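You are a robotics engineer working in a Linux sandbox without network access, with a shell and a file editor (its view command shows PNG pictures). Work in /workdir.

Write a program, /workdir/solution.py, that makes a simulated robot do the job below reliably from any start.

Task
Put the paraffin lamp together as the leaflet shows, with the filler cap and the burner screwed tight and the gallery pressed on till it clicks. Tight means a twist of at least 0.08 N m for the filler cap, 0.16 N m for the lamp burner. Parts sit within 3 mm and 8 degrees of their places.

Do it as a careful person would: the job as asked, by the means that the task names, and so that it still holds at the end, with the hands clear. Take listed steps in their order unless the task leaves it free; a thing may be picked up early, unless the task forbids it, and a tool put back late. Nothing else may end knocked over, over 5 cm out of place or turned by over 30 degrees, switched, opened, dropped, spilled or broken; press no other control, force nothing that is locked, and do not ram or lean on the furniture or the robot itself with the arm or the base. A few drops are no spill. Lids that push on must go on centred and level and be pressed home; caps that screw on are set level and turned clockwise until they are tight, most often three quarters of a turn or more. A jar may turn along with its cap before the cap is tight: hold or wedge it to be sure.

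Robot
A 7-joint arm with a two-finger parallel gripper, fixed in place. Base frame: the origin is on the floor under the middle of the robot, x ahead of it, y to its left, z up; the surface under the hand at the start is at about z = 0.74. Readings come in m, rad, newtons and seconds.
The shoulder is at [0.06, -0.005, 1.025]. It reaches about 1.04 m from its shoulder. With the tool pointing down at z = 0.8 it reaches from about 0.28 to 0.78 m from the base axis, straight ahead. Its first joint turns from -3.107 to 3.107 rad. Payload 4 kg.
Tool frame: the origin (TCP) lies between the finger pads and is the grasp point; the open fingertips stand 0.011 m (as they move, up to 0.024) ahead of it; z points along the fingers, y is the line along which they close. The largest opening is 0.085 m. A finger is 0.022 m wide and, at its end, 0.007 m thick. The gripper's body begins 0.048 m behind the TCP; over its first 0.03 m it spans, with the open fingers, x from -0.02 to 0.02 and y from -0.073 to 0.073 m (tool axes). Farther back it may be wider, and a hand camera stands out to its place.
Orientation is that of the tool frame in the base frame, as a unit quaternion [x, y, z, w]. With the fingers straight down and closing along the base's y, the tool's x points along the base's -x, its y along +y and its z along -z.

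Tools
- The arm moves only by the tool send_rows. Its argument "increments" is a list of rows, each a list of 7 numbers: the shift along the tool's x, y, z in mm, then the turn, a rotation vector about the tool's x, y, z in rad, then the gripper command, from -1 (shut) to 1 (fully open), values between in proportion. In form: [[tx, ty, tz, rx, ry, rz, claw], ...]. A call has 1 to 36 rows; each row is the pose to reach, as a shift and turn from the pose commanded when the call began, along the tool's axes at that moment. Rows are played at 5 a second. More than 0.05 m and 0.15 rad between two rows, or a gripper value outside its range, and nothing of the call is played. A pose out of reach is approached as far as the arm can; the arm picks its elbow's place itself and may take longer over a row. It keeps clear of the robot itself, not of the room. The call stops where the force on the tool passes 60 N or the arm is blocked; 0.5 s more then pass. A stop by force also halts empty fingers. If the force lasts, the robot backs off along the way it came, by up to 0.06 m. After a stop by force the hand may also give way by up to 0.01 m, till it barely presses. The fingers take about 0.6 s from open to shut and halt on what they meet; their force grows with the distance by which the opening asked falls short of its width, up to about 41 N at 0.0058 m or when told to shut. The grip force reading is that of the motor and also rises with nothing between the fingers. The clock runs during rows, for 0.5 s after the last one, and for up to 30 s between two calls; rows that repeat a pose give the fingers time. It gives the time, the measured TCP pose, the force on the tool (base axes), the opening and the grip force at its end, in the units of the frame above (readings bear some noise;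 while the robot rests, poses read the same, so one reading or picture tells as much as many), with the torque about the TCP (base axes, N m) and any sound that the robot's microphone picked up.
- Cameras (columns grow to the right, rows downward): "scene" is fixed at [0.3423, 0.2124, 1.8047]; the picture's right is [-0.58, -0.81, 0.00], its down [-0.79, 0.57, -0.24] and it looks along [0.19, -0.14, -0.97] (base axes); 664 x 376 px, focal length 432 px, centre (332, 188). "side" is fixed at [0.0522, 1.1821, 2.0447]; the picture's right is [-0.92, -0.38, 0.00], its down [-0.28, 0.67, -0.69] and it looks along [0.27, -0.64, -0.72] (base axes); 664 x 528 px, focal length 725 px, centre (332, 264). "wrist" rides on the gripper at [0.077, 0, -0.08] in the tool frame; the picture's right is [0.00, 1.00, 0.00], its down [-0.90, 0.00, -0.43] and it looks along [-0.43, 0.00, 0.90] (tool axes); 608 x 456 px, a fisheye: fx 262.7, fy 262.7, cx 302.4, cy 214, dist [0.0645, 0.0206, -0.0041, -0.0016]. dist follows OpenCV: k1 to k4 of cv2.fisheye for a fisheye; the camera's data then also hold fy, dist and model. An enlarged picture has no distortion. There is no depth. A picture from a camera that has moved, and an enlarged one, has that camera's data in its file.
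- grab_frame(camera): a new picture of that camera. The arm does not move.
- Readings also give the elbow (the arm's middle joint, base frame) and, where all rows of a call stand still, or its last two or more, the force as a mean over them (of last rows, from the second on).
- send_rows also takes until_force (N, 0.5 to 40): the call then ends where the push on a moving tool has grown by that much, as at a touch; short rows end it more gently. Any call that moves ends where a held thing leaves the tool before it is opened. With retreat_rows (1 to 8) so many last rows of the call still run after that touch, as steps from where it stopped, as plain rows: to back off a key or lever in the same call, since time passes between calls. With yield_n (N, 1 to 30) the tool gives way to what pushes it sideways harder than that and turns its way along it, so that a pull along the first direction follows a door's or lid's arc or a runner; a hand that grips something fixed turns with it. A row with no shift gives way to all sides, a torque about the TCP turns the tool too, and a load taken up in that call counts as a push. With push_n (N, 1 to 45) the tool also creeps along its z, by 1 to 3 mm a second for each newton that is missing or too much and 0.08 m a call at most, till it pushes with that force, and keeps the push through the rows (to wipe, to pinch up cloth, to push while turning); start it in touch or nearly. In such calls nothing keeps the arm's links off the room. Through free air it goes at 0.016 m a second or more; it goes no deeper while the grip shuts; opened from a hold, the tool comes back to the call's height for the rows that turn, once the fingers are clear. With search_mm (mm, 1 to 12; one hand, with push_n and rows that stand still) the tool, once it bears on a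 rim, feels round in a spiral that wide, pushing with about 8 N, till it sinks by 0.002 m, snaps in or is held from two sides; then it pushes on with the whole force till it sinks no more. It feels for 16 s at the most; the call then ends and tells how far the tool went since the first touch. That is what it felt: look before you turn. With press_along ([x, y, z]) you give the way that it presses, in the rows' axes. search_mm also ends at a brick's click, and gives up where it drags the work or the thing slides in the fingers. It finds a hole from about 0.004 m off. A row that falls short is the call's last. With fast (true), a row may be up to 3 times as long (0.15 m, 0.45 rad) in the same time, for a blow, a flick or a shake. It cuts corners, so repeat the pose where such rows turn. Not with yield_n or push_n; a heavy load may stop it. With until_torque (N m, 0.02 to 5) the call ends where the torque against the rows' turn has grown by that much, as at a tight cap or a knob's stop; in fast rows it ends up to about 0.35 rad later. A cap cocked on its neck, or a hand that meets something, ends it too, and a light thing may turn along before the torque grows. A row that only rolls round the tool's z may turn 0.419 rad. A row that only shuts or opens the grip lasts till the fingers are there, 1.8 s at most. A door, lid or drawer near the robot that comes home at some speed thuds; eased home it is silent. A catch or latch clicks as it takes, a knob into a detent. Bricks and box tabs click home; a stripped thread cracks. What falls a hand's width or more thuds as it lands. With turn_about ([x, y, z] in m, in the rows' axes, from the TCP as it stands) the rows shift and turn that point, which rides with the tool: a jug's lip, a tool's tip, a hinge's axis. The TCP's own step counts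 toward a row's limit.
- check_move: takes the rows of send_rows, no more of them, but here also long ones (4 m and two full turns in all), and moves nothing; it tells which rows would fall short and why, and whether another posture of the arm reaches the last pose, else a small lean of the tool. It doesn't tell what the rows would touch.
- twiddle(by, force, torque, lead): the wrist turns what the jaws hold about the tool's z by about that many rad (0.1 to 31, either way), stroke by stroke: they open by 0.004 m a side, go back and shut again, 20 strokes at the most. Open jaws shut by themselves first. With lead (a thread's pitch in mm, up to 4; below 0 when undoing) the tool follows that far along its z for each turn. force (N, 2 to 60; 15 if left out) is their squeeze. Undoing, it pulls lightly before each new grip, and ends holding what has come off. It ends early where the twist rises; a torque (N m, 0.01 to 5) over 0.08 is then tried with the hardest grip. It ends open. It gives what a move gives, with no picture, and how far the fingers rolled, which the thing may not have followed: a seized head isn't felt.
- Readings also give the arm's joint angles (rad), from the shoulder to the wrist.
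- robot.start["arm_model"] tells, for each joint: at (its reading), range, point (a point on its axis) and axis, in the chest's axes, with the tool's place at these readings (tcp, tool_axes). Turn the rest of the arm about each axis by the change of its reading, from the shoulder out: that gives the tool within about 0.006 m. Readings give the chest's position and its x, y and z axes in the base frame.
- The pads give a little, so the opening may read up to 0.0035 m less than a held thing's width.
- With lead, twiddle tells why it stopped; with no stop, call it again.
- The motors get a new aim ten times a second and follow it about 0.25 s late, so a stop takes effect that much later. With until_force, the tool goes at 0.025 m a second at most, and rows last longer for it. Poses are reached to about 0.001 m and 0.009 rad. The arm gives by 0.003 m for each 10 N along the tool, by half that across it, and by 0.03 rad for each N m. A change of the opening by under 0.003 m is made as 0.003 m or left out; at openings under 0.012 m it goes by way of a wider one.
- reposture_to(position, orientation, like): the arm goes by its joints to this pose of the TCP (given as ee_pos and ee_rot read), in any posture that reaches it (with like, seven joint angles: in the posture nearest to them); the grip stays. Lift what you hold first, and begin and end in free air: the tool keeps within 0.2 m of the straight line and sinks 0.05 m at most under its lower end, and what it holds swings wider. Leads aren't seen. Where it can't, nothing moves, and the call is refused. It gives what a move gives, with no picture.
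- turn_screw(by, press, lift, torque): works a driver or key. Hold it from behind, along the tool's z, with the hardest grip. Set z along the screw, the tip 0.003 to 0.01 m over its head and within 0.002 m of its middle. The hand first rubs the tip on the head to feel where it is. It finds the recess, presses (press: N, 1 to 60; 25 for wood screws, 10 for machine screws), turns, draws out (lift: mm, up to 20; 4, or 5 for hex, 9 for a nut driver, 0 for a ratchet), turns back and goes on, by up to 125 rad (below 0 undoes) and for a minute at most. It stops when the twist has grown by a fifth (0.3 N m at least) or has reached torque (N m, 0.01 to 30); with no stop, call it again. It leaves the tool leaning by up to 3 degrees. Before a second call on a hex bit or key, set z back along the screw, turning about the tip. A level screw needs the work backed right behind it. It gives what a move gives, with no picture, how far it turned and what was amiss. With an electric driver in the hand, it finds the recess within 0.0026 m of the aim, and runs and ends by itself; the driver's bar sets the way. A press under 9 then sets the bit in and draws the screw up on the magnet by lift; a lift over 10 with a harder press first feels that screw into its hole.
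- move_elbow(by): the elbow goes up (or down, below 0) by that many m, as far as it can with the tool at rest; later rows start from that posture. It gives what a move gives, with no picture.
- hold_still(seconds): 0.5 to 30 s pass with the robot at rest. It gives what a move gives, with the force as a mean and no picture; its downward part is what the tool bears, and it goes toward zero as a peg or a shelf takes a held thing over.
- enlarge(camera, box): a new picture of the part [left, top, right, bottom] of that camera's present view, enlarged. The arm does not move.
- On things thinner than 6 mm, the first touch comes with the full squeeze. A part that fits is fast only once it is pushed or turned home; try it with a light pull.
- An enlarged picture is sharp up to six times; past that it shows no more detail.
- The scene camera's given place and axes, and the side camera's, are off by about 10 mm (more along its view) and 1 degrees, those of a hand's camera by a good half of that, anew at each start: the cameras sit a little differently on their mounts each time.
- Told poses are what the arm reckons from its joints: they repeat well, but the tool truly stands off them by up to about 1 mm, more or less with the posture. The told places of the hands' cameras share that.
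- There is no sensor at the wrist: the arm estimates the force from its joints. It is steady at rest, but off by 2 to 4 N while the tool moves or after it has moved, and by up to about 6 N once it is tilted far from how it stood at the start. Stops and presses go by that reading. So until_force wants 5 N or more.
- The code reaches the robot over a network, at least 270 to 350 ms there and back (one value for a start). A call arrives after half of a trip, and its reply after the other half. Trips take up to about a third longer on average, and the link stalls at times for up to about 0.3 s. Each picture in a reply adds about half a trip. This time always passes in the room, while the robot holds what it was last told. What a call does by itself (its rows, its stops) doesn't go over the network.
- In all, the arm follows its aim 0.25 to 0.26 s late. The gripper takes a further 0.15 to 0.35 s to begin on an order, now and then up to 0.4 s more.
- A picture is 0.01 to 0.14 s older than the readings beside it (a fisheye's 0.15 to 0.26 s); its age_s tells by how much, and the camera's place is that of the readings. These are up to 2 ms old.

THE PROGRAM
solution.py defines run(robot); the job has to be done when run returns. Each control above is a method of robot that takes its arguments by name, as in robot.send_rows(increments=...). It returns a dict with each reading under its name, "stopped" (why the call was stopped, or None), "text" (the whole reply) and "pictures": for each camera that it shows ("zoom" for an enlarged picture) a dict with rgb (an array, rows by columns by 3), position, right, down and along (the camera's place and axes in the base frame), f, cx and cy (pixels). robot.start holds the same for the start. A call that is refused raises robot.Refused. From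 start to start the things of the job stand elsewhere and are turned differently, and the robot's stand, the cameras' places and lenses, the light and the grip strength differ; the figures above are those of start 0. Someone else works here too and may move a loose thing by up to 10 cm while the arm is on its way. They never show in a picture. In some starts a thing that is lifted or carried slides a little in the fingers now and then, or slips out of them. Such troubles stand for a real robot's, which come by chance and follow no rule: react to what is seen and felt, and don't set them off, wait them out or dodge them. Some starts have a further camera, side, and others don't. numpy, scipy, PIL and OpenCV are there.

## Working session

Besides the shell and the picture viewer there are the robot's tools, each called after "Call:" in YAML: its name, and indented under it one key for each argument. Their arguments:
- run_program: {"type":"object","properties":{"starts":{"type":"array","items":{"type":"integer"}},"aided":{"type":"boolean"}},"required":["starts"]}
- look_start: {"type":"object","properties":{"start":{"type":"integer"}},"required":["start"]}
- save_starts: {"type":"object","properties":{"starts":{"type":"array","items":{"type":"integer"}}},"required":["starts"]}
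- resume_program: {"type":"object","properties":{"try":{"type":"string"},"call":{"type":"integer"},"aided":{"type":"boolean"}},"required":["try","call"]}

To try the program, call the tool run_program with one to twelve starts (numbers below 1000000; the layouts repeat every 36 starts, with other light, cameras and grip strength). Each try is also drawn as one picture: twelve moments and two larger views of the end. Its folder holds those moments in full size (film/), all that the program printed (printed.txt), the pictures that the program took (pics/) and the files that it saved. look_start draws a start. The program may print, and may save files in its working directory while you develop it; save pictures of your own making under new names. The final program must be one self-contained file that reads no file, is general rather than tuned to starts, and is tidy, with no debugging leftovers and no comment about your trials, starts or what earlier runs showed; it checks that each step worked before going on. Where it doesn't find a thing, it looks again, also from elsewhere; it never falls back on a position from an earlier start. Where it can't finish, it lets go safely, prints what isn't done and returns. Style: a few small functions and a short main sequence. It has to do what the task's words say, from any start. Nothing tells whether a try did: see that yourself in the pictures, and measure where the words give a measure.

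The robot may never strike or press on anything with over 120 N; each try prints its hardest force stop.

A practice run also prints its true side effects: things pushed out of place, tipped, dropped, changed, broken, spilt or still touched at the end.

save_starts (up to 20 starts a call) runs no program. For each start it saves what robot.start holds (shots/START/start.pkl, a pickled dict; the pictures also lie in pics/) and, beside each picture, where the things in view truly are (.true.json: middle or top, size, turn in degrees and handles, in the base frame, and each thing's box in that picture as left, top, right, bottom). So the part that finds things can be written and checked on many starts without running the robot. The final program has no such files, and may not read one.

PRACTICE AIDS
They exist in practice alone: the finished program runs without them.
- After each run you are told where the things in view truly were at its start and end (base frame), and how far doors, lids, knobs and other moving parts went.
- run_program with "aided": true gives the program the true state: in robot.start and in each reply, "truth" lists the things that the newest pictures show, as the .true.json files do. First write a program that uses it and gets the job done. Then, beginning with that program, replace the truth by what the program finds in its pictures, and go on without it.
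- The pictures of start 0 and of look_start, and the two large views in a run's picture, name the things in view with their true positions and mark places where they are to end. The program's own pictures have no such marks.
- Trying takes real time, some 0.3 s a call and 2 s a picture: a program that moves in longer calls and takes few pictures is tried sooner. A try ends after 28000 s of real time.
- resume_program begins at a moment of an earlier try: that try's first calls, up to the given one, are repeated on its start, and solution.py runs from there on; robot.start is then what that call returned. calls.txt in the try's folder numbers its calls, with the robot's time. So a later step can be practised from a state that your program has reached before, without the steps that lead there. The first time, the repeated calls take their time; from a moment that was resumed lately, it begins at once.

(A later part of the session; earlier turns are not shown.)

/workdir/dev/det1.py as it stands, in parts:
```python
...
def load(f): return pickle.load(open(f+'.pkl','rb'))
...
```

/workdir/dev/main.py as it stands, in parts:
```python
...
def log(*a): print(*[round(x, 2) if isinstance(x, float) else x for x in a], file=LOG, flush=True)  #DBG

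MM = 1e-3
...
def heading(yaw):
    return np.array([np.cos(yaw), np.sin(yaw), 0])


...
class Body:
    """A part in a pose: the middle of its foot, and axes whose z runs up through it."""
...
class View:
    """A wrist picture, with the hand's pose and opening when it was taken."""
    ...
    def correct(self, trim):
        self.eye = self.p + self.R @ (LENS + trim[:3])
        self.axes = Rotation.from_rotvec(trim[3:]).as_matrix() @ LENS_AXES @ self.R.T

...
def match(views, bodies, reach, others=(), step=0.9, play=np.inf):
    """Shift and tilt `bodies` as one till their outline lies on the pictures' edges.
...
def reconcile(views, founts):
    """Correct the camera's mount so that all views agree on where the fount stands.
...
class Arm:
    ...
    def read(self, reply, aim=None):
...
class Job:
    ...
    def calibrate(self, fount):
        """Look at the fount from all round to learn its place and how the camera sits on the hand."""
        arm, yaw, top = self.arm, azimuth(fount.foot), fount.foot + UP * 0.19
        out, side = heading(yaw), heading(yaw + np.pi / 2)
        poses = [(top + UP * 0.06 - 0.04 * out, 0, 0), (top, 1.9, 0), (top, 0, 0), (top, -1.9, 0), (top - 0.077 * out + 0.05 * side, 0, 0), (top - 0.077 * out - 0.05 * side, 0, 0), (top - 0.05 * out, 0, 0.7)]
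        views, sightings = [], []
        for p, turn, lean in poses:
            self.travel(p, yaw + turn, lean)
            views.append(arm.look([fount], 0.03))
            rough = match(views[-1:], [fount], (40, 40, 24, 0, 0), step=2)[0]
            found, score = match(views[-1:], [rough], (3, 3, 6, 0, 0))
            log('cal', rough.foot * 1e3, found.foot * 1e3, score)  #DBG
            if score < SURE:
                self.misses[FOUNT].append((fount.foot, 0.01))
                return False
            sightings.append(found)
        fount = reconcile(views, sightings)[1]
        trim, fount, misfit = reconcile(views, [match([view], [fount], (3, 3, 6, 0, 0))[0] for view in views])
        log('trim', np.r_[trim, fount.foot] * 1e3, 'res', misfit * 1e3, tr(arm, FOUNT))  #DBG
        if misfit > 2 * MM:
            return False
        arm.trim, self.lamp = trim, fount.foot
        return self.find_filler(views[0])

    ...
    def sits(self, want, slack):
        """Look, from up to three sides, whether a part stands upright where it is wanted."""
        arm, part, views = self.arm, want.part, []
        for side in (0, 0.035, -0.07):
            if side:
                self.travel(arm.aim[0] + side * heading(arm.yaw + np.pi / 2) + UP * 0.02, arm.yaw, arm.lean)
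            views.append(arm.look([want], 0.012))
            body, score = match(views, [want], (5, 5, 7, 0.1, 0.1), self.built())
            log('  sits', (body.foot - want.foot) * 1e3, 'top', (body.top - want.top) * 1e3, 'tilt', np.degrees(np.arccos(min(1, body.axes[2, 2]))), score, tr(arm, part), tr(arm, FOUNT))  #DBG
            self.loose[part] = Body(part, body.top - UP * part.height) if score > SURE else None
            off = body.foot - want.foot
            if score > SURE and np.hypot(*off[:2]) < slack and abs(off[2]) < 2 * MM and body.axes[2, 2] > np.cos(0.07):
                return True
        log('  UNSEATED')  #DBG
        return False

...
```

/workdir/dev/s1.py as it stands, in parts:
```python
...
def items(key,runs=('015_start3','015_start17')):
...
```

```bash
cd /workdir && cp dev/final10.py solution.py && grep -v '   move' runs/052_start50009/log.txt | head -70
```

```text
  spot fount [682.22 -59.58 739.04] [1.6  0.88 0.88 0.83]
cal [682.08 -61.48 738.12] [682.06 -61.44 738.08] 0.97
cal [687.14 -61.92 737.63] [687.11 -61.91 737.64] 0.96
cal [682.4  -61.91 738.  ] [682.39 -61.91 738.06] 0.97
cal [685.42 -57.64 738.93] [685.42 -57.62 738.86] 0.97
cal [681.84 -62.47 736.52] [681.87 -62.44 736.49] 0.94
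cal [682.65 -62.73 737.54] [682.65 -62.74 737.6 ] 0.95
cal [683.29 -64.51 738.1 ] [683.26 -64.48 738.07] 0.97
trim [  0.11  -4.04  -1.91 -10.89 -11.     2.71 684.87 -60.42 739.3 ] res 2.72 | true [0.685, -0.06, 0.804] foot 0.74 yaw 154.0 tilt 0
  spot fount [681.78 -59.99 739.  ] [1.59 0.89 0.79 0.59]
cal [681.9  -61.87 738.  ] [681.9  -61.84 737.92] 0.98
cal [687.28 -62.53 737.99] [687.27 -62.54 737.94] 0.96
cal [682.48 -62.23 738.24] [682.48 -62.24 738.29] 0.97
cal [685.34 -57.63 739.05] [685.37 -57.63 738.94] 0.97
cal [681.89 -62.49 736.4 ] [681.89 -62.44 736.41] 0.94
cal [682.43 -62.83 737.6 ] [682.41 -62.78 737.54] 0.95
cal [683.12 -64.07 737.99] [683.13 -64.04 738.  ] 0.97
trim [  0.16  -3.66  -1.8  -11.86  -9.11   0.65 685.02 -60.74 739.15] res 1.92 | true [0.685, -0.06, 0.804] foot 0.74 yaw 154.0 tilt 0
  neck [-15.66  45.46   0.  ] 0.89
  spot white lamp shade [ 721.43 -373.49  742.61] [1.78 0.89 0.86 0.63]
  spot shade ring [ 600.94 -280.59  746.15] [1.7  0.88 0.81 0.58]
  spot lamp burner [662.24 243.01 744.07] [1.73 1.32 1.1  1.01]
  spot smoke cap [742.73 132.75 741.14] [1.78 1.6  1.53 1.28]
  spot chimney gallery [741.72 248.21 742.38] [1.72 1.18 0.86 0.79]
  spot wick sleeve [580.99 134.35 746.14] [1.84 1.04 0.82 1.19]
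  spot flame spreader [662.27 128.29 746.15] [1.7  1.18 1.17 0.6 ]
  spot filler cap [475.15 304.15 738.23] [1.48 0.93 0.62 0.72]
  spot glass chimney [ 598.41 -388.98  744.33] [1.37 0.55 0.62 0.53 0.5  0.43 0.41 0.36 0.43 0.53 0.38 0.45]
== filler cap 217.6 49.94
  over [475.41 298.09 736.64] 0.98 | true [0.475, 0.299, 0.747] foot 0.74 yaw 31.0 tilt 0
  pose 0.01 0.0 gap 123.5
   jaws 38.0 37.6 0.0 [-0.7, -1.2, 0.6]
  hover [475.25 298.06 739.96] 0.72
  last [475.47 297.59 739.96] 0.76 y 0.32 | true [0.475, 0.299, 0.747] foot 0.74 yaw 31.0 tilt 0
   jaws 0.0 23.2 34.7 [-0.8, -0.4, 0.8]
  hold top [ 0.22  0.03 12.21] d [-0.04 -0.29 -0.02] tilt [-0.75 -0.38  0.01] 0.71 w 23.2 | true [0.621, 0.007, 0.888] foot 0.88 yaw -30.0 tilt 1
  lamp [-0.43  0.2   0.  ] 0.97 | true [0.685, -0.06, 0.804] foot 0.74 yaw 154.0 tilt 0
  neck [-14.91  46.06   0.  ] 0.86
  LOWER [-0.6  -0.49  0.54] True
  hold top [ 0.01  0.22 12.45] d [-0.2   0.19  0.23] tilt [-1.22  1.51  0.04] 0.72 w 23.2 | true [0.669, -0.013, 0.828] foot 0.821 yaw -31.0 tilt 0
   jaws 38.0 38.0 0.0 [-0.4, -0.6, -0.3]
  sits [-0.64  0.09 -0.08] top [-0.85  0.19 -0.08] tilt 0.9 0.92 | true [0.669, -0.013, 0.828] foot 0.821 yaw -31.0 tilt 0 | true [0.684, -0.059, 0.804] foot 0.74 yaw 154.0 tilt 0
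  TWIDDLE 1.4 yaw -0.7 err [ 1.06 -0.51 -0.14] None
  TWIDDLE 2.79 yaw -0.7 err [ 1.86 -0.01  0.16] None
  TWIDDLE 4.19 yaw -0.7 err [ 1.96 -0.11 -0.94] None
  TWIDDLE 5.58 yaw -0.7 err [ 2.06  0.69 -1.54] None
  TWIDDLE 6.98 yaw -0.7 err [ 1.66  0.09 -2.84] None
  TWIDDLE 8.38 yaw -0.7 err [ 1.86  0.59 -2.84] None
  TWIDDLE 9.77 yaw -0.7 err [ 1.76 -0.01 -3.94] None
  TWIDDLE 11.17 yaw -0.7 err [ 1.46  0.89 -4.24] None
  TWIDDLE 12.21 yaw -0.67 err [ 0.96 -1.31 -4.44] the twist at the wrist rose to the torque asked for
   jaws 0.0 22.8 34.5 [-1.3, -2.4, 0.0]
  tighten 0.09 err [ 0.46 -0.11 -5.14] [0.2, -0.2, -0.16] [-1.8, -0.9, 0.3] stopped in row 9: the torque grew by the amount asked; the c
   jaws 38.0 38.4 0.0 [-1.0, -0.7, -0.2]
  sits [-0.27  0.54  0.55] top [-0.35  0.69  0.55] tilt 0.65 0.86 | true [0.668, -0.013, 0.825] foot 0.817 yaw -35.0 tilt 0 | true [0.68, -0.06, 0.804] foot 0.74 yaw 149.0 tilt 0
== wick sleeve 413.5 52.25
  over [583.01 131.03 744.43] 0.96 | true [0.581, 0.132, 0.771] foot 0.744 yaw -90.0 tilt 0
  pose 0.01 0.0 gap 54.5
   jaws 37.0 38.4 0.1 [0.4, -1.2, 0.0]
  hover [583.08 130.7  744.47] 0.91
  last [583.2  130.73 744.47] 0.88 y 0.02 | true [0.581, 0.132, 0.771] foot 0.744 yaw -90.0 tilt 0
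   jaws 0.0 21.6 34.9 [-1.4, -1.3, -0.2]
  hold top [0.47 0.   0.08] d [-0.14 -0.02 -0.05] tilt [ 0.29 -0.11  0.  ] 0.89 w 21.6 | true [0.632, -0.054, 0.907] foot 0.879 yaw -110.0 tilt 0
  lamp [-3.5  -1.14  0.  ] 0.84 | true [0.68, -0.06, 0.804] foot 0.74 yaw 149.0 tilt 0
  LOWER [ 0.11 -0.01  1.27] True
  hold top [0.25 0.04 0.62] d [-0.22  0.04  0.53] tilt [-0.07  0.12 -0.  ] 0.83 w 21.6 | true [0.68, -0.06, 0.844] foot 0.816 yaw -111.0 tilt 0
   jaws 37.0 37.2 0.1 [-0.7, -1.3, -0.2]
  sits [-0.04  0.3   0.57] top [-0.05  0.25  0.57] tilt 0.05 0.89 | true [0.68, -0.06, 0.843] foot 0.816 yaw -111.0 tilt 0 | true [0.68, -0.06, 0.804] foot 0.74 yaw 149.0 tilt 0
== lamp burner 463.9 54.14
  over [662.64 241.67 743.96] 0.91 | true [0.661, 0.248, 0.769] foot 0.744 yaw -90.0 tilt 0
```

View /workdir/v/z50009.png

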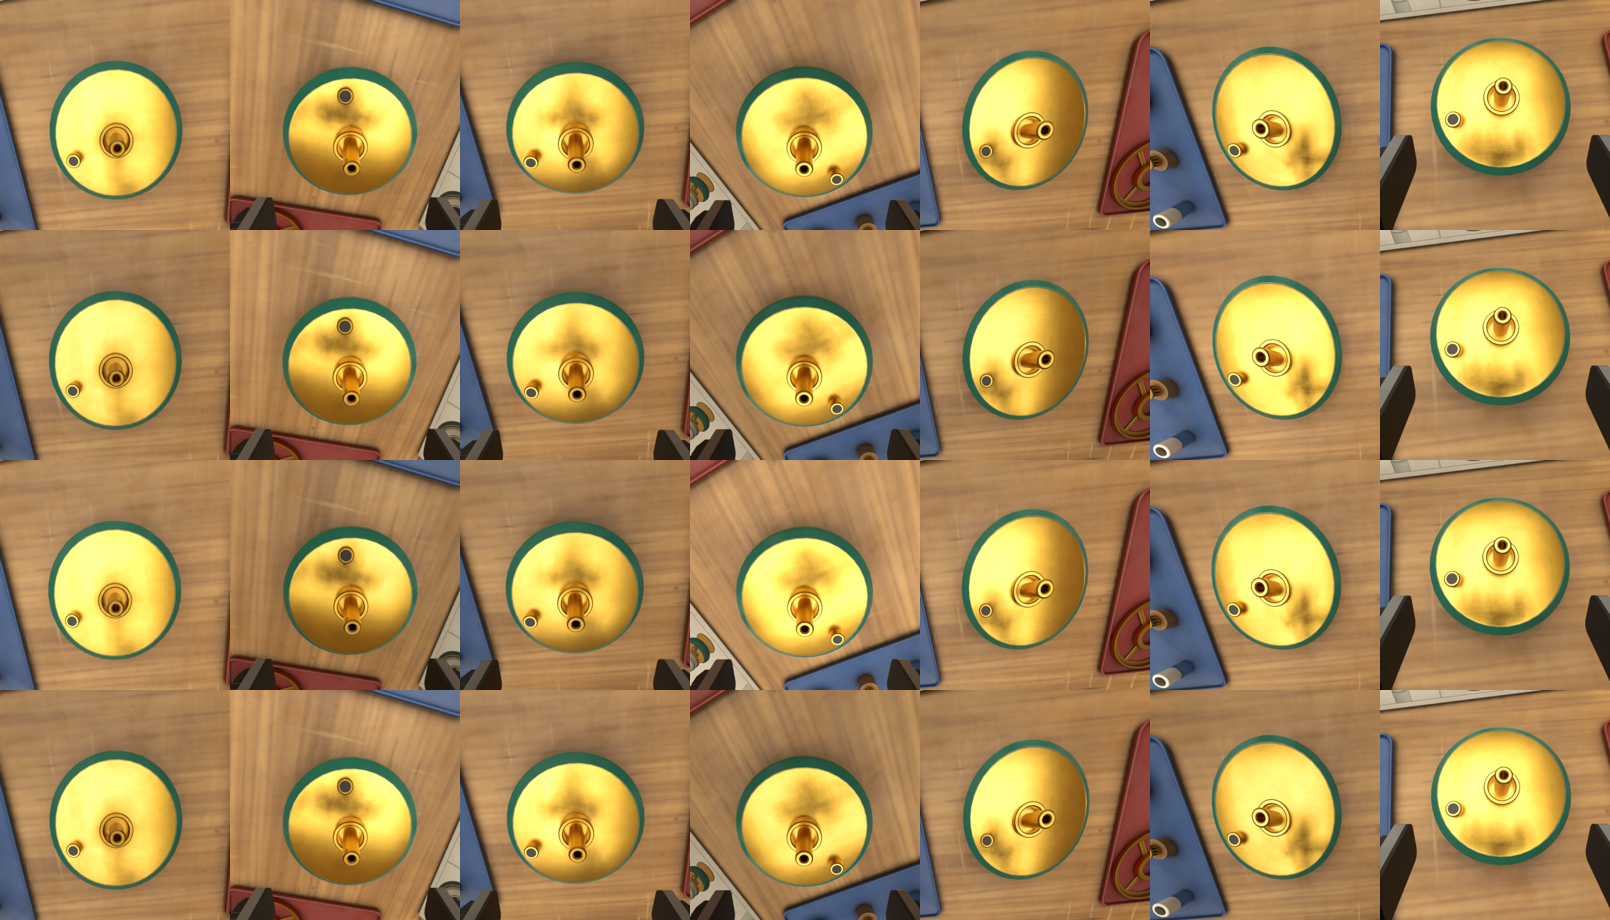

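```bash
cd /workdir && grep -v '   move\|   jaws\|TWIDDLE' runs/052_start50009/log.txt | sed -n '44,200p' | cut -c1-170; grep '   move' runs/052_start50009/log.txt | sed -n '16,36p' | cut -c1-200
```

```text
  pose 0.01 0.0 gap 54.5
  hover [583.08 130.7  744.47] 0.91
  last [583.2  130.73 744.47] 0.88 y 0.02 | true [0.581, 0.132, 0.771] foot 0.744 yaw -90.0 tilt 0
  hold top [0.47 0.   0.08] d [-0.14 -0.02 -0.05] tilt [ 0.29 -0.11  0.  ] 0.89 w 21.6 | true [0.632, -0.054, 0.907] foot 0.879 yaw -110.0 tilt 0
  lamp [-3.5  -1.14  0.  ] 0.84 | true [0.68, -0.06, 0.804] foot 0.74 yaw 149.0 tilt 0
  LOWER [ 0.11 -0.01  1.27] True
  hold top [0.25 0.04 0.62] d [-0.22  0.04  0.53] tilt [-0.07  0.12 -0.  ] 0.83 w 21.6 | true [0.68, -0.06, 0.844] foot 0.816 yaw -111.0 tilt 0
  sits [-0.04  0.3   0.57] top [-0.05  0.25  0.57] tilt 0.05 0.89 | true [0.68, -0.06, 0.843] foot 0.816 yaw -111.0 tilt 0 | true [0.68, -0.06, 0.804] foot 0.74 yaw 149.0
== lamp burner 463.9 54.14
  over [662.64 241.67 743.96] 0.91 | true [0.661, 0.248, 0.769] foot 0.744 yaw -90.0 tilt 0
  pose 0.0 0.0 gap 45.82
  hover [662.44 241.46 744.44] 0.84
  last [662.47 241.41 744.44] 0.86 y -0.26 | true [0.661, 0.248, 0.769] foot 0.744 yaw -90.0 tilt 0
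  hold top [-0.43 -0.01  8.43] d [-0.79 -0.17  0.66] tilt [-0.31  0.07  0.  ] 0.85 w 29.6 | true [0.616, -0.048, 0.906] foot 0.881 yaw -117.0 tilt 0
  lamp [0.41 0.04 0.  ] 0.9 | true [0.68, -0.06, 0.804] foot 0.74 yaw 149.0 tilt 0
  LOWER [ 0.13 -0.21  0.63] True
  hold top [-0.71  0.08  8.72] d [-0.28  0.08  0.29] tilt [-0.28  0.2   0.  ] 0.83 w 29.6 | true [0.683, -0.055, 0.847] foot 0.822 yaw -116.0 tilt 0
  sits [0.17 0.3  0.28] top [-0.2   0.24  0.28] tilt 0.44 0.9 | true [0.683, -0.055, 0.847] foot 0.822 yaw -116.0 tilt 0 | true [0.68, -0.06, 0.804] foot 0.74 yaw 149.0 t
  tighten 0.5 err [ 1.6  -0.29 -8.31] [0.06, -0.17, 0.22] [-2.9, -0.7, 11.2] 
  sits [0.24 0.25 1.06] top [-0.27  0.22  1.06] tilt 0.6 0.9 | true [0.678, -0.064, 0.842] foot 0.817 yaw 64.0 tilt 0 | true [0.68, -0.06, 0.804] foot 0.74 yaw 150.0 tilt
== flame spreader 640.1 56.24
  over [662.73 125.9  746.9 ] 1.0 | true [0.661, 0.128, 0.765] foot 0.747 yaw -90.0 tilt 0
  pose 0.0 0.0 gap 49.31
  hover [662.6  126.17 747.34] 0.76
  last [662.16 125.89 747.34] 0.73 y 0.22 | true [0.661, 0.128, 0.765] foot 0.747 yaw -90.0 tilt 0
  hold top [-0.86  0.07 11.2 ] d [ 0.03 -0.05 -0.06] tilt [-0.4  -0.05  0.  ] 0.86 w 18.8 | true [0.631, -0.055, 0.9] foot 0.881 yaw -107.0 tilt 0
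  lamp [0.06 0.07 0.  ] 0.87 | true [0.68, -0.06, 0.804] foot 0.74 yaw 150.0 tilt 0
  LOWER [-0.36 -0.13  1.66] True
  hold top [-0.9   0.07 11.18] d [-0.04  0.   -0.02] tilt [ 0.52  0.16 -0.  ] 0.77 w 18.8 | true [0.681, -0.06, 0.87] foot 0.851 yaw -107.0 tilt 0
  sits [-0.01  0.28  1.07] top [-0.09  0.16  1.07] tilt 0.24 0.92 | true [0.681, -0.06, 0.869] foot 0.851 yaw -107.0 tilt 0 | true [0.68, -0.06, 0.804] foot 0.74 yaw 150.
== shade ring 684.9 57.7
  over [ 600.48 -282.75  745.16] 0.96 | true [0.6, -0.28, 0.749] foot 0.744 yaw -88.0 tilt 0
  pose -0.02 0.0 gap 27.58
  hover [ 600.62 -282.89  743.92] 0.93
  last [ 600.3  -283.03  743.92] 0.9 y 0.11 | true [0.6, -0.28, 0.749] foot 0.744 yaw -88.0 tilt 0
  hold top [ 4.02  0.03 11.77] d [-0.13 -0.25  0.18] tilt [ 0.02  0.14 -0.  ] 0.88 w 44.0 | true [0.584, -0.05, 0.903] foot 0.897 yaw -65.0 tilt 0
  lamp [-0.13 -0.4   0.  ] 0.81 | true [0.68, -0.06, 0.804] foot 0.74 yaw 150.0 tilt 0
  LOWER [0.26 0.13 0.3 ] True
  hold top [ 3.99  0.01 11.78] d [-0.03 -0.02  0.01] tilt [ 0.06 -0.14  0.  ] 0.88 w 44.0 | true [0.68, -0.06, 0.851] foot 0.845 yaw -65.0 tilt 0
  sits [0.61 0.14 0.36] top [0.55 0.15 0.36] tilt 0.28 0.9 | true [0.68, -0.06, 0.85] foot 0.845 yaw -65.0 tilt 0 | true [0.68, -0.06, 0.804] foot 0.74 yaw 150.0 tilt 0
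== chimney gallery 733.8 60.12
  over [742.4  246.15 744.47] 0.95 | true [0.74, 0.248, 0.754] foot 0.744 yaw 0.0 tilt 0
  pose 0.0 0.2 gap 40.72
  hover [742.18 246.3  744.56] 0.89
  last [742.09 246.43 744.56] 0.81 y 0.2 | true [0.74, 0.248, 0.754] foot 0.744 yaw 0.0 tilt 0
  hold top [0.7  0.04 8.52] d [-0.47 -0.17  0.69] tilt [-0.14 -0.13 -0.03] 0.85 w 51.2 | true [0.615, -0.053, 0.906] foot 0.896 yaw -25.0 tilt 0
  lamp [ 0.15 -0.41  0.  ] 0.83 | true [0.68, -0.06, 0.804] foot 0.74 yaw 150.0 tilt 0
  LOWER [0.48 0.17 0.54] False
  hold top [0.71 0.03 8.5 ] d [ 0.01 -0.01 -0.02] tilt [ 0.43 -0.07  0.09] 0.85 w 51.2 | true [0.681, -0.06, 0.868] foot 0.857 yaw -25.0 tilt 0
  sits [0.33 0.38 0.64] top [0.31 0.37 0.64] tilt 0.08 0.9 | true [0.681, -0.06, 0.868] foot 0.858 yaw -24.0 tilt 0 | true [0.68, -0.06, 0.804] foot 0.74 yaw 150.0 tilt 0
  HEARD ['heard: snap']
  PRESS 21 [0.11 0.02 1.33] 40.0 
  sits [-0.04  0.99  0.85] top [-0.07  1.    0.85] tilt 0.1 0.92 | true [0.68, -0.06, 0.867] foot 0.857 yaw -24.0 tilt 0 | true [0.68, -0.06, 0.804] foot 0.74 yaw 150.0 t
== glass chimney 798.8 62.47
  over [ 597.53 -389.5   743.69] 0.7 | true [0.597, -0.387, 0.809] foot 0.744 yaw 105.0 tilt 0
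  pose 0.0 0.0 gap 72.8
  hover [ 597.56 -389.25  744.1 ] 0.68
  last [ 597.83 -389.31  744.1 ] 0.66 y 0.19 | true [0.597, -0.387, 0.809] foot 0.744 yaw 105.0 tilt 0
  hold top [-0.4  -0.08 -6.13] d [-0.33 -0.26  0.47] tilt [-0.28 -0.01  0.  ] 0.68 w 35.2 | true [0.616, -0.055, 0.962] foot 0.897 yaw 135.0 tilt 0
  lamp [0.35 1.23 0.  ] 0.89 | true [0.68, -0.06, 0.804] foot 0.74 yaw 150.0 tilt 0
  LOWER [ 0.96 -0.56  0.68] False
  hold top [-0.36 -0.03 -6.08] d [0.03 0.05 0.04] tilt [-0.17  0.04  0.  ] 0.81 w 35.2 | true [0.681, -0.06, 0.927] foot 0.862 yaw 135.0 tilt 0
  sits [ 0.68 -0.1   0.37] top [-0.06  0.01  0.37] tilt 0.33 0.85 | true [0.681, -0.06, 0.927] foot 0.862 yaw 134.0 tilt 0 | true [0.68, -0.06, 0.804] foot 0.74 yaw 150.0
== white lamp shade 844.2 65.39
  over [ 717.39 -374.34  744.32] 1.0 | true [0.719, -0.37, 0.787] foot 0.744 yaw -88.0 tilt 0
  pose 0.0 0.8 gap 171.4
  hover [ 717.07 -374.96  743.12] 1.0
  last [ 717.22 -375.05  743.12] 1.0 y 0.11 | true [0.719, -0.37, 0.787] foot 0.744 yaw -88.0 tilt 0
  hold top [-1.32  0.17 13.45] d [ 0.15 -0.13 -0.36] tilt [-0.06  0.06 -0.06] 0.99 w 56.8 | true [0.681, -0.058, 1.045] foot 1.002 yaw -65.0 tilt 0
  lamp [ 0.14 -2.03  0.  ] 0.85 | true [0.68, -0.06, 0.804] foot 0.74 yaw 150.0 tilt 0
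  LOWER [ 0.58 -0.1   0.83] True
  hold top [-0.9   0.19 13.22] d [ 0.42  0.02 -0.23] tilt [1.51 0.93 1.62] 0.94 w 56.8 | true [0.682, -0.059, 0.891] foot 0.848 yaw -64.0 tilt 0
  sits [0.97 0.32 0.08] top [0.5  0.43 0.08] tilt 0.32 0.99 | true [0.682, -0.059, 0.891] foot 0.848 yaw -64.0 tilt 0 | true [0.68, -0.06, 0.804] foot 0.74 yaw 150.0 tilt
== smoke cap 905.7 67.98
  over [742.87 131.39 743.94] 1.0 | true [0.741, 0.133, 0.759] foot 0.744 yaw -90.0 tilt 0
  pose 0.0 0.1 gap 74.1
  hover [742.62 131.69 744.17] 0.93
  last [742.42 131.32 744.17] 0.92 y 0.27 | true [0.741, 0.133, 0.759] foot 0.744 yaw -90.0 tilt 0
  hold top [ 0.31 -0.02  1.83] d [-0.05 -0.11  0.16] tilt [-0.49 -0.02 -0.05] 0.95 w 42.8 | true [0.619, -0.055, 1.017] foot 1.002 yaw -106.0 tilt 0
  lamp [0.06 1.64 0.  ] 0.8 | true [0.68, -0.06, 0.804] foot 0.74 yaw 150.0 tilt 0
  chimney top [ 0.11 -0.54  0.  ] 0.82 | true [0.681, -0.06, 0.927] foot 0.862 yaw 134.0 tilt 0
  LOWER [0.35 0.34 0.56] True
  hold top [ 0.31 -0.01  1.83] d [ 0.    0.01 -0.  ] tilt [-0.05  0.1  -0.  ] 0.94 w 42.8 | true [0.681, -0.06, 0.998] foot 0.982 yaw -107.0 tilt 1
  sits [0.77 0.26 0.34] top [0.6  0.22 0.34] tilt 0.32 1.0 | true [0.681, -0.06, 0.998] foot 0.983 yaw -106.0 tilt 0 | true [0.68, -0.06, 0.804] foot 0.74 yaw 150.0 tilt 
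END 962.9 69.87
   move [642.4  -55.76 989.04] [-0.1  0. ] err [ 0.2   1.06 -0.64] rot [0.1  2.   1.43] F [-1.7, -2.2, -0.6] q [-0.31  0.76 -0.5   0.99  0.34  1.46 -0.2 ] w 85.2  
   move [682.22 -59.58 929.04] [1.8 0. ] err [ 0.28  0.58 -0.34] rot [ 4.38 -0.91  0.06] F [-1.6, -1.0, -0.9] q [-0.39  0.98 -0.83  0.9   0.66  1.48  1.57] w 85.2  
   move [682.22 -59.58 929.04] [-0.1  0. ] err [ 0.38  0.28 -0.24] rot [ 2.   -0.1  -2.56] F [-2.0, -1.0, -0.6] q [-0.28  0.9  -0.48  0.9   0.38  1.41 -0.2 ] w 85.2  
   move [682.22 -59.58 929.04] [-2.  0.] err [ 0.48 -0.52 -0.94] rot [ 1.08 -1.68 -1.18] F [-1.0, -1.0, -1.8] q [-0.13  0.86 -0.07  0.92  0.05  1.36 -1.93] w 85.2  
   move [610.34  -2.47 929.04] [-0.1  0. ] err [-0.24 -0.93 -0.44] rot [-0.1  -2.   -0.56] F [-1.3, -1.9, -0.8] q [-0.29  0.73 -0.54  1.28  0.37  1.23 -0.35] w 85.2  
   move [ 600.8  -102.01  929.04] [-0.1  0. ] err [-0.    0.11  0.36] rot [ 3.9  -2.19  1.43] F [-1.6, -0.5, 0.1] q [-0.48  0.73 -0.56  1.28  0.38  1.23 -0.18] w 85.2  
   move [632.45 -54.81 929.04] [-0.1  0.7] err [ 0.05 -0.29  0.16] rot [-1.22 -2.96 -0.76] F [0.1, -1.5, -1.4] q [-0.08  0.43  0.02  2.02  0.76 -0.02 -0.76] w 85.2  
   move [ 632.47  -54.91 1080.  ] [-0.1  0.7] err [-0.47  0.01 -1.3 ] rot [ 0.75 -1.17 -0.11] F [0.2, -1.8, -2.2] q [-0.57  0.26 -0.59  1.75  0.37  0.5  -0.31] w 85.2  
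   move [ 365.37 -208.92 1080.  ] [-0.6  0.1] err [ 0.03 -0.28  0.7 ] rot [-0.51 -0.39 -1.72] F [-0.9, -2.0, -1.5] q [-0.94  0.09 -0.37  1.67  0.04  1.29 -0.04] w 85.2  
   move [ 428.15  -36.94 1080.  ] [-0.1  0.1] err [ 0.15  0.74 -0.4 ] rot [-1.   -0.07 -0.17] F [-0.5, -0.5, -1.7] q [-0.71  0.11 -0.68  1.67  0.08  1.29 -0.08] w 85.2  
   move [ 400.79  144.08 1080.  ] [0.4 0.1] err [-0.49  0.82 -0.3 ] rot [-0.01 -0.02  3.03] F [-1.2, -1.0, -1.0] q [-0.37  0.14 -0.88  1.66  0.12  1.3  -0.12] w 85.2  
   move [ 290.    289.83 1080.  ] [0.9 0.1] err [-0.7  -0.03 -0.4 ] rot [-5.11 -2.6   5.54] F [-1.0, -2.4, -0.6] q [-0.04  0.19 -1.12  1.66  0.2   1.31 -0.2 ] w 85.2  
   move [ 350.84  406.71 1080.  ] [0.95 0.25] err [-0.04 -0.01 -0.6 ] rot [-4.31  4.38 -1.84] F [-1.6, -1.0, -1.2] q [ 0.3   0.43 -0.99  1.43  0.44  1.24 -0.36] w 85.2  
   move [ 486.26  261.34 1080.  ] [0.55 0.25] err [0.04 0.06 0.  ] rot [ 8.15 -0.02  4.42] F [-1.3, -0.4, -2.1] q [-0.06  0.4  -0.9   1.44  0.38  1.21 -0.3 ] w 85.2  
   move [ 554.39   74.72 1080.  ] [0.15 0.25] err [-0.09 -1.12  0.  ] rot [2.68 2.74 3.77] F [-1.0, 0.0, -0.9] q [-0.39  0.37 -0.78  1.44  0.31  1.2  -0.25] w 85.2  
   move [ 544.46 -123.7  1080.  ] [-0.25  0.25] err [-0.06 -0.8   0.7 ] rot [-0.42  1.34 -2.8 ] F [-0.9, -0.9, -0.6] q [-0.7   0.34 -0.64  1.44  0.25  1.19 -0.2 ] w 85.2  
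   move [ 458.04 -302.59 1080.  ] [-0.65  0.25] err [-0.74 -0.11  0.1 ] rot [ 3.13 -0.55  4.3 ] F [-0.8, -1.6, -0.8] q [-1.01  0.31 -0.5   1.45  0.18  1.17 -0.14] w 85.2  
   move [ 646.71 -343.76 1080.  ] [-0.53  0.55] err [ 0.69 -0.24 -0.3 ] rot [ 0.77  0.02 -1.59] F [-0.1, -1.7, -1.6] q [-0.78  0.56 -0.47  1.19  0.36  0.9  -0.23] w 85.2  
   move [ 727.76 -128.42 1080.  ] [-0.19  0.55] err [ 0.04 -0.18  0.  ] rot [-6.14  3.1  -1.28] F [1.7, -1.4, -1.3] q [-0.49  0.58 -0.56  1.19  0.45  0.92 -0.28] w 85.2  
   move [ 732.36  101.62 1080.  ] [0.15 0.55] err [ 0.04  0.58 -0.4 ] rot [ 0.98 -2.67  2.11] F [1.7, -0.5, -2.0] q [-0.19  0.59 -0.64  1.19  0.51  0.93 -0.32] w 85.2  
   move [ 659.99  320.03 1080.  ] [0.49 0.55] err [ 0.21 -0.23  0.3 ] rot [-8.7  -0.57 -5.81] F [0.9, -0.1, -2.3] q [ 0.13  0.61 -0.69  1.18  0.56  0.96 -0.35] w 85.2  
```

```bash
cd /workdir && cat > dev/calres.py <<'E'
# store per-start rays (camera frame) and poses of the calibration views
import sys,glob,pickle,os,re,types,numpy as np,cv2
os.makedirs('/tmp/ct',exist_ok=True); root='/workdir/'; os.chdir('/tmp/ct')
M=types.ModuleType('M'); sys.modules['M']=M; exec(compile(open(root+'dev/main.py').read(),'m','exec'),M.__dict__)
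dirs=sorted(os.path.dirname(f) for f in glob.glob(root+'runs/0[2-9]*/021_calibrate_fount.pkl'))[::-1]
seen=set(); out={}
for d in dirs:
    n=d.split('_')[-1]
    if n in seen or not os.path.exists(d+'/015_calibrate_fount.pkl'): continue
    seen.add(n)
    tl=[l for l in open(d+'/log.txt') if l.startswith('trim')][0]
    v=np.array([float(x) for x in re.findall(r'-?\d+\.?\d*',tl.split(']')[0])])*1e-3
    rows=[]
    for k in range(15,22):
        r=pickle.load(open(f'{d}/{k:03d}_calibrate_fount.pkl','rb')); r['pic']['rgb']=cv2.imread(f'{d}/{k:03d}_calibrate_fount.png')[...,::-1].copy()
        view=M.View(r['pic'],types.SimpleNamespace(p=r['p'],R=r['R'],width=r['w'],trim=v[:6]))
        b,s=M.match([view],[M.Body(M.FOUNT,v[6:])],(4,4,6,0,0))
        rows.append(dict(p=r['p'],R=r['R'],ray=view.axes@(b.foot+M.UP*.085-view.eye),gap=b.foot-v[6:],s=s))
    out[n]=dict(rows=rows,x=v,true=tl.split('true')[-1])
pickle.dump(out,open(root+'dev/calres.pkl','wb'))
G=np.array([[r['gap'] for r in o['rows']] for o in out.values()])*1e3
np.set_printoptions(precision=2,suppress=True,linewidth=200)
print(len(G)); print('mean\n',G.mean(0).T); print('sd\n',G.std(0).T); print('max\n',abs(G).max(0).T)
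for n,g in zip(out,G):
    if abs(g).max()>0.7: print(n); print(g.T)
E
python3 dev/calres.py
```

```text
43
mean
 [[ 0.09 -0.02  0.03  0.01 -0.05 -0.05  0.06]
 [ 0.02  0.08 -0.   -0.05  0.05 -0.07 -0.12]
 [ 0.07  0.09  0.1   0.09  0.11  0.04 -0.03]]
sd
 [[0.15 0.15 0.12 0.22 0.14 0.13 0.11]
 [0.15 0.12 0.12 0.11 0.12 0.12 0.49]
 [0.14 0.22 0.13 0.15 0.18 0.2  0.27]]
max
 [[0.49 0.48 0.36 1.31 0.37 0.4  0.48]
 [0.42 0.5  0.3  0.33 0.33 0.32 2.71]
 [0.42 0.7  0.34 0.44 0.55 0.45 0.99]]
start50009
[[ 0.24 -0.01 -0.08  1.31 -0.26 -0.06 -0.14]
 [ 0.22  0.23  0.08  0.01  0.04 -0.24 -2.71]
 [ 0.31 -0.7  -0.24  0.44 -0.05 -0.2   0.99]]
start36033
[[ 0.02 -0.09 -0.01  0.1  -0.2   0.08  0.04]
 [-0.05  0.2   0.15 -0.04  0.01  0.04 -0.73]
 [-0.02  0.31  0.16  0.12 -0.11 -0.04 -0.33]]
start202
[[ 0.19 -0.18 -0.07  0.27 -0.12  0.01  0.11]
 [ 0.06  0.29  0.07 -0.01  0.16 -0.28 -1.03]
 [ 0.42  0.01  0.12 -0.24  0.22  0.22  0.17]]
```

```bash
cd /workdir && cat > dev/margins.py <<'E'
import glob,re,numpy as np,collections,sys
np.set_printoptions(precision=2,suppress=True,linewidth=200)
D=collections.defaultdict(list)
num=lambda s:[float(x) for x in re.findall(r'-?\d+\.?\d*(?:e-?\d+)?',s)]
fs=[f for f in sorted(glob.glob('runs/0*/log.txt')) if int(f[5:8])>=int(sys.argv[1])]
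for f in fs:
    part=None; after=False; L=open(f).read().splitlines()
    for i,l in enumerate(L):
        if l.startswith('=='): part=re.sub(r'[\d. ]+$','',l[3:]); after=False
        k=l.split()[0] if l.split() else ''
        if k in('tighten','PRESS'): after=True
        v=num(l.split('|')[0]); tag=f[5:-8]
        if k=='sits' and len(v)==8:
            key=part+(' home' if after else '')
            D['sits z',key].append((v[2],tag)); D['sits xy',key].append((np.hypot(*v[:2]),tag)); D['sits tilt',key].append((v[6],tag)); D['sits score',key].append((v[7],tag))
        if k=='LOWER': D['lower z',part].append((v[2],tag))
        if k=='lamp': D['lamp xy',part].append((np.hypot(*v[:2]),tag)); D['lamp score',part].append((v[3],tag))
        if k in('over','hover','last'): D[k+' score',part].append((v[3],tag))
        if k=='neck': D['neck score',''].append((v[3],tag))
print(len(fs),'logs')
for key in sorted(D):
    a=sorted(D[key]); v=np.array([x for x,_ in a])
    show=a[:4] if 'score' in key[0] else a[::-1][:4]
    print('%-12s %-22s n%3d med %5.2f'%(*key,len(v),np.median(v)),'lo %5.2f'%v.min() if ' z' in key[0] else '', ' '.join('%.2f(%s)'%(x,t.replace('_start',':')) for x,t in show))
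E
python3 dev/margins.py 29; grep -l RELOCATED runs/*/log.txt
```

```text
63 logs
hover score  chimney gallery        n 67 med  0.90  0.86(042:200) 0.87(030:200) 0.87(038:144) 0.87(038:226)
hover score  filler cap             n 66 med  0.77  0.01(043:236) 0.01(045:1019) 0.03(042:231) 0.03(045:1013)
hover score  flame spreader         n 62 med  0.78  0.68(047:1027) 0.75(029:158) 0.75(038:226) 0.75(042:231)
hover score  glass chimney          n 66 med  0.69  0.59(029:144) 0.59(045:1021) 0.61(043:200) 0.64(038:144)
hover score  lamp burner            n 66 med  0.85  0.01(047:1003) 0.02(038:144) 0.82(039:237) 0.82(045:1021)
hover score  shade ring             n 70 med  0.91  0.11(047:1029) 0.12(030:210) 0.14(041:1005) 0.15(029:141)
hover score  smoke cap              n 64 med  0.91  0.02(039:232) 0.07(038:219) 0.81(038:144) 0.88(029:158)
hover score  white lamp shade       n 63 med  1.00  0.98(029:144) 0.99(030:201) 0.99(030:210) 0.99(038:223)
hover score  wick sleeve            n 62 med  0.90  0.83(029:144) 0.83(030:202) 0.83(038:202) 0.83(038:205)
lamp score   chimney gallery        n 64 med  0.84  0.76(029:158) 0.78(030:202) 0.79(030:205) 0.79(038:226)
lamp score   filler cap             n 62 med  0.97  0.91(038:205) 0.93(030:205) 0.94(029:144) 0.94(039:231)
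lamp score   flame spreader         n 65 med  0.85  0.77(039:238) 0.78(041:1005) 0.79(042:1005) 0.79(050:36033)
lamp score   glass chimney          n 62 med  0.90  0.82(030:202) 0.83(029:158) 0.83(038:202) 0.83(043:234)
lamp score   lamp burner            n 62 med  0.89  0.79(050:36033) 0.81(029:158) 0.82(042:1009) 0.82(042:231)
lamp score   shade ring             n 63 med  0.82  0.71(041:1005) 0.73(039:238) 0.73(042:1005) 0.75(030:205)
lamp score   smoke cap              n 63 med  0.87  0.75(047:1027) 0.79(030:207) 0.79(039:236) 0.80(038:202)
lamp score   white lamp shade       n 63 med  0.85  0.69(050:36033) 0.76(030:208) 0.77(039:237) 0.77(041:1005)
lamp score   wick sleeve            n 64 med  0.88  0.79(029:158) 0.79(030:205) 0.79(041:1005) 0.79(043:234)
lamp xy      chimney gallery        n 64 med  0.36  0.80(030:201) 0.79(043:1003) 0.76(038:202) 0.74(030:202)
lamp xy      filler cap             n 62 med  0.27  0.64(039:231) 0.59(038:202) 0.59(039:237) 0.59(038:226)
lamp xy      flame spreader         n 65 med  0.42  2.51(041:1005) 1.95(043:1005) 1.92(042:232) 1.58(039:238)
lamp xy      glass chimney          n 62 med  0.31  1.28(052:50009) 1.06(041:1005) 0.92(045:1023) 0.89(030:208)
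lamp xy      lamp burner            n 62 med  0.32  0.79(038:219) 0.68(043:234) 0.64(042:200) 0.62(050:36033)
lamp xy      shade ring             n 63 med  0.22  0.53(029:131) 0.50(043:1005) 0.48(029:141) 0.46(029:144)
lamp xy      smoke cap              n 63 med  0.42  1.73(038:202) 1.64(052:50009) 1.50(030:202) 1.07(039:238)
lamp xy      white lamp shade       n 63 med  0.58  2.03(052:50009) 1.35(030:202) 1.29(045:1013) 1.23(038:202)
lamp xy      wick sleeve            n 64 med  0.95  4.56(043:234) 4.14(029:143) 3.85(029:158) 3.81(041:1005)
last score   chimney gallery        n 67 med  0.87  0.66(030:202) 0.78(038:219) 0.78(050:36033) 0.79(030:206)
last score   filler cap             n 62 med  0.77  0.47(030:205) 0.50(047:1027) 0.51(047:1029) 0.54(038:226)
last score   flame spreader         n 62 med  0.75  0.56(047:1027) 0.58(029:131) 0.62(030:202) 0.64(030:206)
last score   glass chimney          n 66 med  0.67  0.56(047:1027) 0.56(050:36033) 0.59(029:144) 0.59(045:1021)
last score   lamp burner            n 64 med  0.84  0.81(042:1003) 0.81(043:235) 0.81(047:1003) 0.82(039:235)
last score   shade ring             n 66 med  0.90  0.77(041:1002) 0.84(030:206) 0.84(030:210) 0.87(030:202)
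last score   smoke cap              n 62 med  0.89  0.59(045:1023) 0.65(047:1027) 0.66(030:202) 0.67(038:144)
last score   white lamp shade       n 63 med  1.00  0.93(030:203) 0.93(050:36033) 0.95(039:232) 0.95(047:1027)
last score   wick sleeve            n 62 med  0.90  0.82(029:131) 0.83(029:144) 0.85(045:1023) 0.86(043:1005)
lower z      chimney gallery        n 64 med -0.11 lo -0.50 11.08(047:1027) 6.75(043:1005) 0.54(052:50009) 0.45(045:1013)
lower z      filler cap             n 62 med  0.04 lo -1.38 2.44(038:226) 1.00(038:200) 0.89(030:209) 0.72(039:235)
lower z      flame spreader         n 65 med  1.58 lo -0.30 3.94(042:1009) 3.64(043:1003) 3.63(029:131) 3.06(030:206)
lower z      glass chimney          n 62 med  0.26 lo -0.28 2.46(038:223) 1.68(038:202) 1.64(030:202) 1.08(030:203)
lower z      lamp burner            n 62 med -0.01 lo -0.51 3.67(042:1009) 0.63(052:50009) 0.49(030:200) 0.39(030:207)
lower z      shade ring             n 63 med -0.02 lo -0.43 19.64(029:158) 1.43(038:200) 0.33(042:232) 0.30(052:50009)
lower z      smoke cap              n 63 med  0.01 lo -1.11 9.36(047:1027) 0.60(043:236) 0.56(052:50009) 0.43(047:1029)
lower z      white lamp shade       n 63 med -0.13 lo -0.83 5.26(038:202) 1.03(042:200) 0.83(052:50009) 0.52(029:108)
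lower z      wick sleeve            n 64 med  0.33 lo -0.89 51.40(038:205) 50.53(042:233) 2.71(030:204) 1.87(038:223)
neck score                          n124 med  0.90  0.81(043:1003) 0.83(038:219) 0.84(042:235) 0.85(030:200)
over score   chimney gallery        n 67 med  0.95  0.92(029:145) 0.93(029:144) 0.93(029:145) 0.93(038:144)
over score   filler cap             n 66 med  0.98  0.75(030:207) 0.84(047:1029) 0.86(043:236) 0.87(030:200)
over score   flame spreader         n 62 med  1.00  1.00(029:108) 1.00(029:131) 1.00(029:134) 1.00(029:141)
over score   glass chimney          n 66 med  0.76  0.64(029:131) 0.64(047:1027) 0.66(029:143) 0.66(047:1027)
over score   lamp burner            n 66 med  0.91  0.88(029:145) 0.88(030:201) 0.88(030:206) 0.88(038:144)
over score   shade ring             n 70 med  0.96  0.95(029:144) 0.95(029:158) 0.95(030:201) 0.95(030:210)
over score   smoke cap              n 64 med  1.00  1.00(029:108) 1.00(029:131) 1.00(029:134) 1.00(029:141)
over score   white lamp shade       n 63 med  1.00  0.98(047:1027) 0.99(029:144) 0.99(038:202) 1.00(029:108)
over score   wick sleeve            n 62 med  0.97  0.89(029:144) 0.92(030:202) 0.92(045:1021) 0.92(047:1027)
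sits score   chimney gallery        n 62 med  0.91  0.87(029:108) 0.87(038:144) 0.88(030:200) 0.88(030:202)
sits score   chimney gallery home   n 62 med  0.93  0.89(030:202) 0.89(038:202) 0.89(041:1005) 0.91(038:223)
sits score   filler cap             n 62 med  0.90  0.82(029:143) 0.82(039:234) 0.83(030:205) 0.83(038:205)
sits score   filler cap home        n 62 med  0.84  0.73(030:204) 0.75(038:226) 0.76(041:1005) 0.77(042:200)
sits score   flame spreader         n 62 med  0.92  0.84(039:232) 0.85(030:203) 0.86(043:1003) 0.86(043:234)
sits score   glass chimney          n 62 med  0.87  0.80(045:1021) 0.81(043:235) 0.82(038:202) 0.82(038:219)
sits score   lamp burner            n 62 med  0.91  0.86(045:1021) 0.88(030:202) 0.88(038:202) 0.88(039:238)
sits score   lamp burner home       n 62 med  0.90  0.86(030:202) 0.87(038:144) 0.87(038:200) 0.87(038:202)
sits score   shade ring             n 62 med  0.89  0.85(029:144) 0.85(038:205) 0.85(038:219) 0.86(030:206)
sits score   smoke cap              n 62 med  0.98  0.93(038:223) 0.96(030:204) 0.96(038:219) 0.96(038:231)
sits score   white lamp shade       n 62 med  0.99  0.97(029:144) 0.97(045:1013) 0.98(029:131) 0.98(029:143)
sits score   wick sleeve            n 62 med  0.89  0.85(039:231) 0.85(042:235) 0.86(038:231) 0.86(047:1009)
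sits tilt    chimney gallery        n 62 med  0.18  0.47(045:1021) 0.43(047:1027) 0.43(029:144) 0.42(045:1019)
sits tilt    chimney gallery home   n 62 med  0.19  0.53(045:1021) 0.48(029:144) 0.46(047:1027) 0.39(030:202)
sits tilt    filler cap             n 62 med  0.94  1.68(029:131) 1.60(045:1023) 1.53(039:234) 1.51(047:1009)
sits tilt    filler cap home        n 62 med  0.82  1.26(029:158) 1.24(030:202) 1.16(038:202) 1.13(039:232)
sits tilt    flame spreader         n 62 med  0.48  1.57(030:208) 1.29(030:203) 1.11(050:36033) 1.09(030:207)
sits tilt    glass chimney          n 62 med  0.22  0.62(039:234) 0.57(029:131) 0.53(029:144) 0.52(047:1027)
sits tilt    lamp burner            n 62 med  0.51  0.88(029:143) 0.86(030:203) 0.75(039:232) 0.74(043:234)
sits tilt    lamp burner home       n 62 med  0.53  0.86(038:202) 0.82(039:234) 0.81(030:207) 0.79(042:232)
sits tilt    shade ring             n 62 med  0.19  0.52(050:36033) 0.40(045:1021) 0.38(038:219) 0.38(030:206)
sits tilt    smoke cap              n 62 med  0.45  0.82(038:226) 0.80(047:1027) 0.76(030:202) 0.72(045:1021)
sits tilt    white lamp shade       n 62 med  0.32  0.64(047:1027) 0.61(030:202) 0.57(029:158) 0.49(039:234)
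sits tilt    wick sleeve            n 62 med  0.22  0.68(038:226) 0.53(042:200) 0.48(030:202) 0.45(045:1021)
sits xy      chimney gallery        n 62 med  0.42  1.15(045:1023) 0.98(030:204) 0.86(047:1003) 0.84(030:210)
sits xy      chimney gallery home   n 62 med  0.42  1.11(045:1023) 0.99(052:50009) 0.90(030:201) 0.85(030:208)
sits xy      filler cap             n 62 med  0.39  0.93(029:145) 0.81(047:1029) 0.76(041:1002) 0.71(047:1003)
sits xy      filler cap home        n 62 med  0.74  1.71(043:235) 1.66(047:1029) 1.46(029:158) 1.44(041:1005)
sits xy      flame spreader         n 62 med  0.63  1.62(043:1003) 1.56(030:206) 1.45(047:1003) 1.36(042:233)
sits xy      glass chimney          n 62 med  0.69  1.32(030:206) 1.26(038:202) 1.25(029:108) 1.25(030:209)
sits xy      lamp burner            n 62 med  0.36  0.93(047:1027) 0.72(050:36033) 0.71(030:203) 0.70(029:144)
sits xy      lamp burner home       n 62 med  0.67  2.72(041:1005) 2.52(042:232) 2.28(043:1005) 2.14(042:1005)
sits xy      shade ring             n 62 med  0.52  1.04(029:108) 1.00(030:211) 0.92(030:202) 0.91(043:234)
sits xy      smoke cap              n 62 med  0.51  1.10(043:1005) 1.03(039:233) 0.99(045:1021) 0.96(043:236)
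sits xy      white lamp shade       n 62 med  0.85  1.64(029:158) 1.55(047:1027) 1.45(030:202) 1.41(039:234)
sits xy      wick sleeve            n 62 med  0.60  1.13(030:202) 1.13(043:234) 1.05(045:1013) 1.03(042:200)
sits z       chimney gallery        n 62 med  0.06 lo -0.42 0.64(052:50009) 0.59(030:204) 0.38(030:207) 0.35(039:238)
sits z       chimney gallery home   n 62 med  0.47 lo  0.14 0.85(052:50009) 0.78(030:207) 0.77(030:203) 0.76(042:233)
sits z       filler cap             n 62 med -0.29 lo -1.63 0.35(029:134) 0.32(043:1003) 0.31(030:211) 0.26(042:233)
sits z       filler cap home        n 62 med  0.21 lo -0.81 0.61(042:200) 0.58(045:1023) 0.55(052:50009) 0.53(050:36033)
sits z       flame spreader         n 62 med  0.43 lo -0.21 1.29(030:207) 1.21(038:202) 1.07(052:50009) 1.07(030:211)
sits z       glass chimney          n 62 med  0.00 lo -0.59 0.51(039:231) 0.49(042:231) 0.39(038:231) 0.37(052:50009)
sits z       lamp burner            n 62 med -0.22 lo -0.56 0.28(052:50009) 0.21(029:108) 0.20(038:205) 0.17(030:204)
sits z       lamp burner home       n 62 med  0.59 lo  0.30 1.06(052:50009) 1.00(041:1005) 0.98(030:201) 0.93(042:235)
sits z       shade ring             n 62 med  0.17 lo -0.27 0.68(030:204) 0.46(041:1002) 0.46(029:158) 0.38(039:236)
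sits z       smoke cap              n 62 med -0.01 lo -0.44 0.48(042:200) 0.34(052:50009) 0.33(038:200) 0.30(029:145)
sits z       white lamp shade       n 62 med -0.84 lo -1.50 0.08(052:50009) -0.20(039:231) -0.33(042:231) -0.34(029:158)
sits z       wick sleeve            n 62 med  0.24 lo -0.24 0.67(043:236) 0.66(050:36033) 0.66(042:200) 0.57(052:50009)
runs/027_start3/log.txt
```

```bash
cd /workdir && python3 - <<'E'
s=open('dev/main.py').read()
assert s.count("if misfit > 2 * MM:")==1 and s.count("abs(off[2]) < 2 * MM")==1
s=s.replace("if misfit > 2 * MM:","if misfit > 6 * MM:").replace("abs(off[2]) < 2 * MM","abs(off[2]) < 2.5 * MM")
open('dev/main.py','w').write(s)
E
python3 - <<'E'
import pickle,types,sys,os,numpy as np,glob
os.chdir('/tmp/ct'); root='/workdir/'
M=types.ModuleType('M'); sys.modules['M']=M; exec(compile(open(root+'dev/main.py').read(),'m','exec'),M.__dict__)
np.set_printoptions(precision=1,suppress=True,linewidth=200)
O=pickle.load(open(root+'dev/calres.pkl','rb')); rng=np.random.default_rng(0)
for d in ['049_start36033','052_start50009','047_start1003','045_start1013']:
    r=pickle.load(open(root+'runs/'+d+'/015_calibrate_fount.pkl','rb'))
    print(d,'told-nominal',(r['R'].T@(r['pic']['position']-r['p'])-M.LENS)*1e3,'trim',O[d.split('_')[1]]['x'][:3]*1e3)
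for size in (0,5,10,20,35):
    res=[]
    for n,o in O.items():
        for k in range(1,7):
            a=rng.uniform(0,6.28); mv=size*1e-3*M.heading(a); V=[];F=[]
            for i,r in enumerate(o['rows']):
                v=M.View.__new__(M.View); v.p,v.R=r['p'],r['R']; v.correct(o['x'][:6])
                V.append(v); F.append(M.Body(M.FOUNT,o['x'][6:]+r['gap']+(mv if i>=k else 0)))
            t,f,m=M.reconcile(V,F); res.append((m*1e3,np.linalg.norm((t-o['x'][:6])[:3])*1e3,np.linalg.norm(f.foot-o['x'][6:]-mv)*1e3))
    res=np.array(res); ok=res[:,0]<6
    print('moved',size,'accepted',ok.sum(),'/',len(ok),'worst trim err',res[ok,1].max() if ok.any() else '', 'worst place err',res[ok,2].max() if ok.any() else '')
E
```

```text
049_start36033 told-nominal [ 1.8 -0.5 -0. ] trim [-8.   7.1  0.7]
052_start50009 told-nominal [-1.6 -1.2 -0.2] trim [ 0.1 -4.  -1.9]
047_start1003 told-nominal [-1.3  1.6 -0.7] trim [ 1.9 10.6 -5.3]
045_start1013 told-nominal [-0.3 -1.6 -0.1] trim [-4.2 -2.6 12.7]
moved 0 accepted 258 / 258 worst trim err 1.0684843475816128 worst place err 0.5211190741772552
moved 5 accepted 257 / 258 worst trim err 7.616946255971099 worst place err 9.148219499840405
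moved 10 accepted 14 / 258 worst trim err 15.436218173086935 worst place err 18.375206772913067
moved 20 accepted 0 / 258 worst trim err  worst place err 
moved 35 accepted 0 / 258 worst trim err  worst place err 
```

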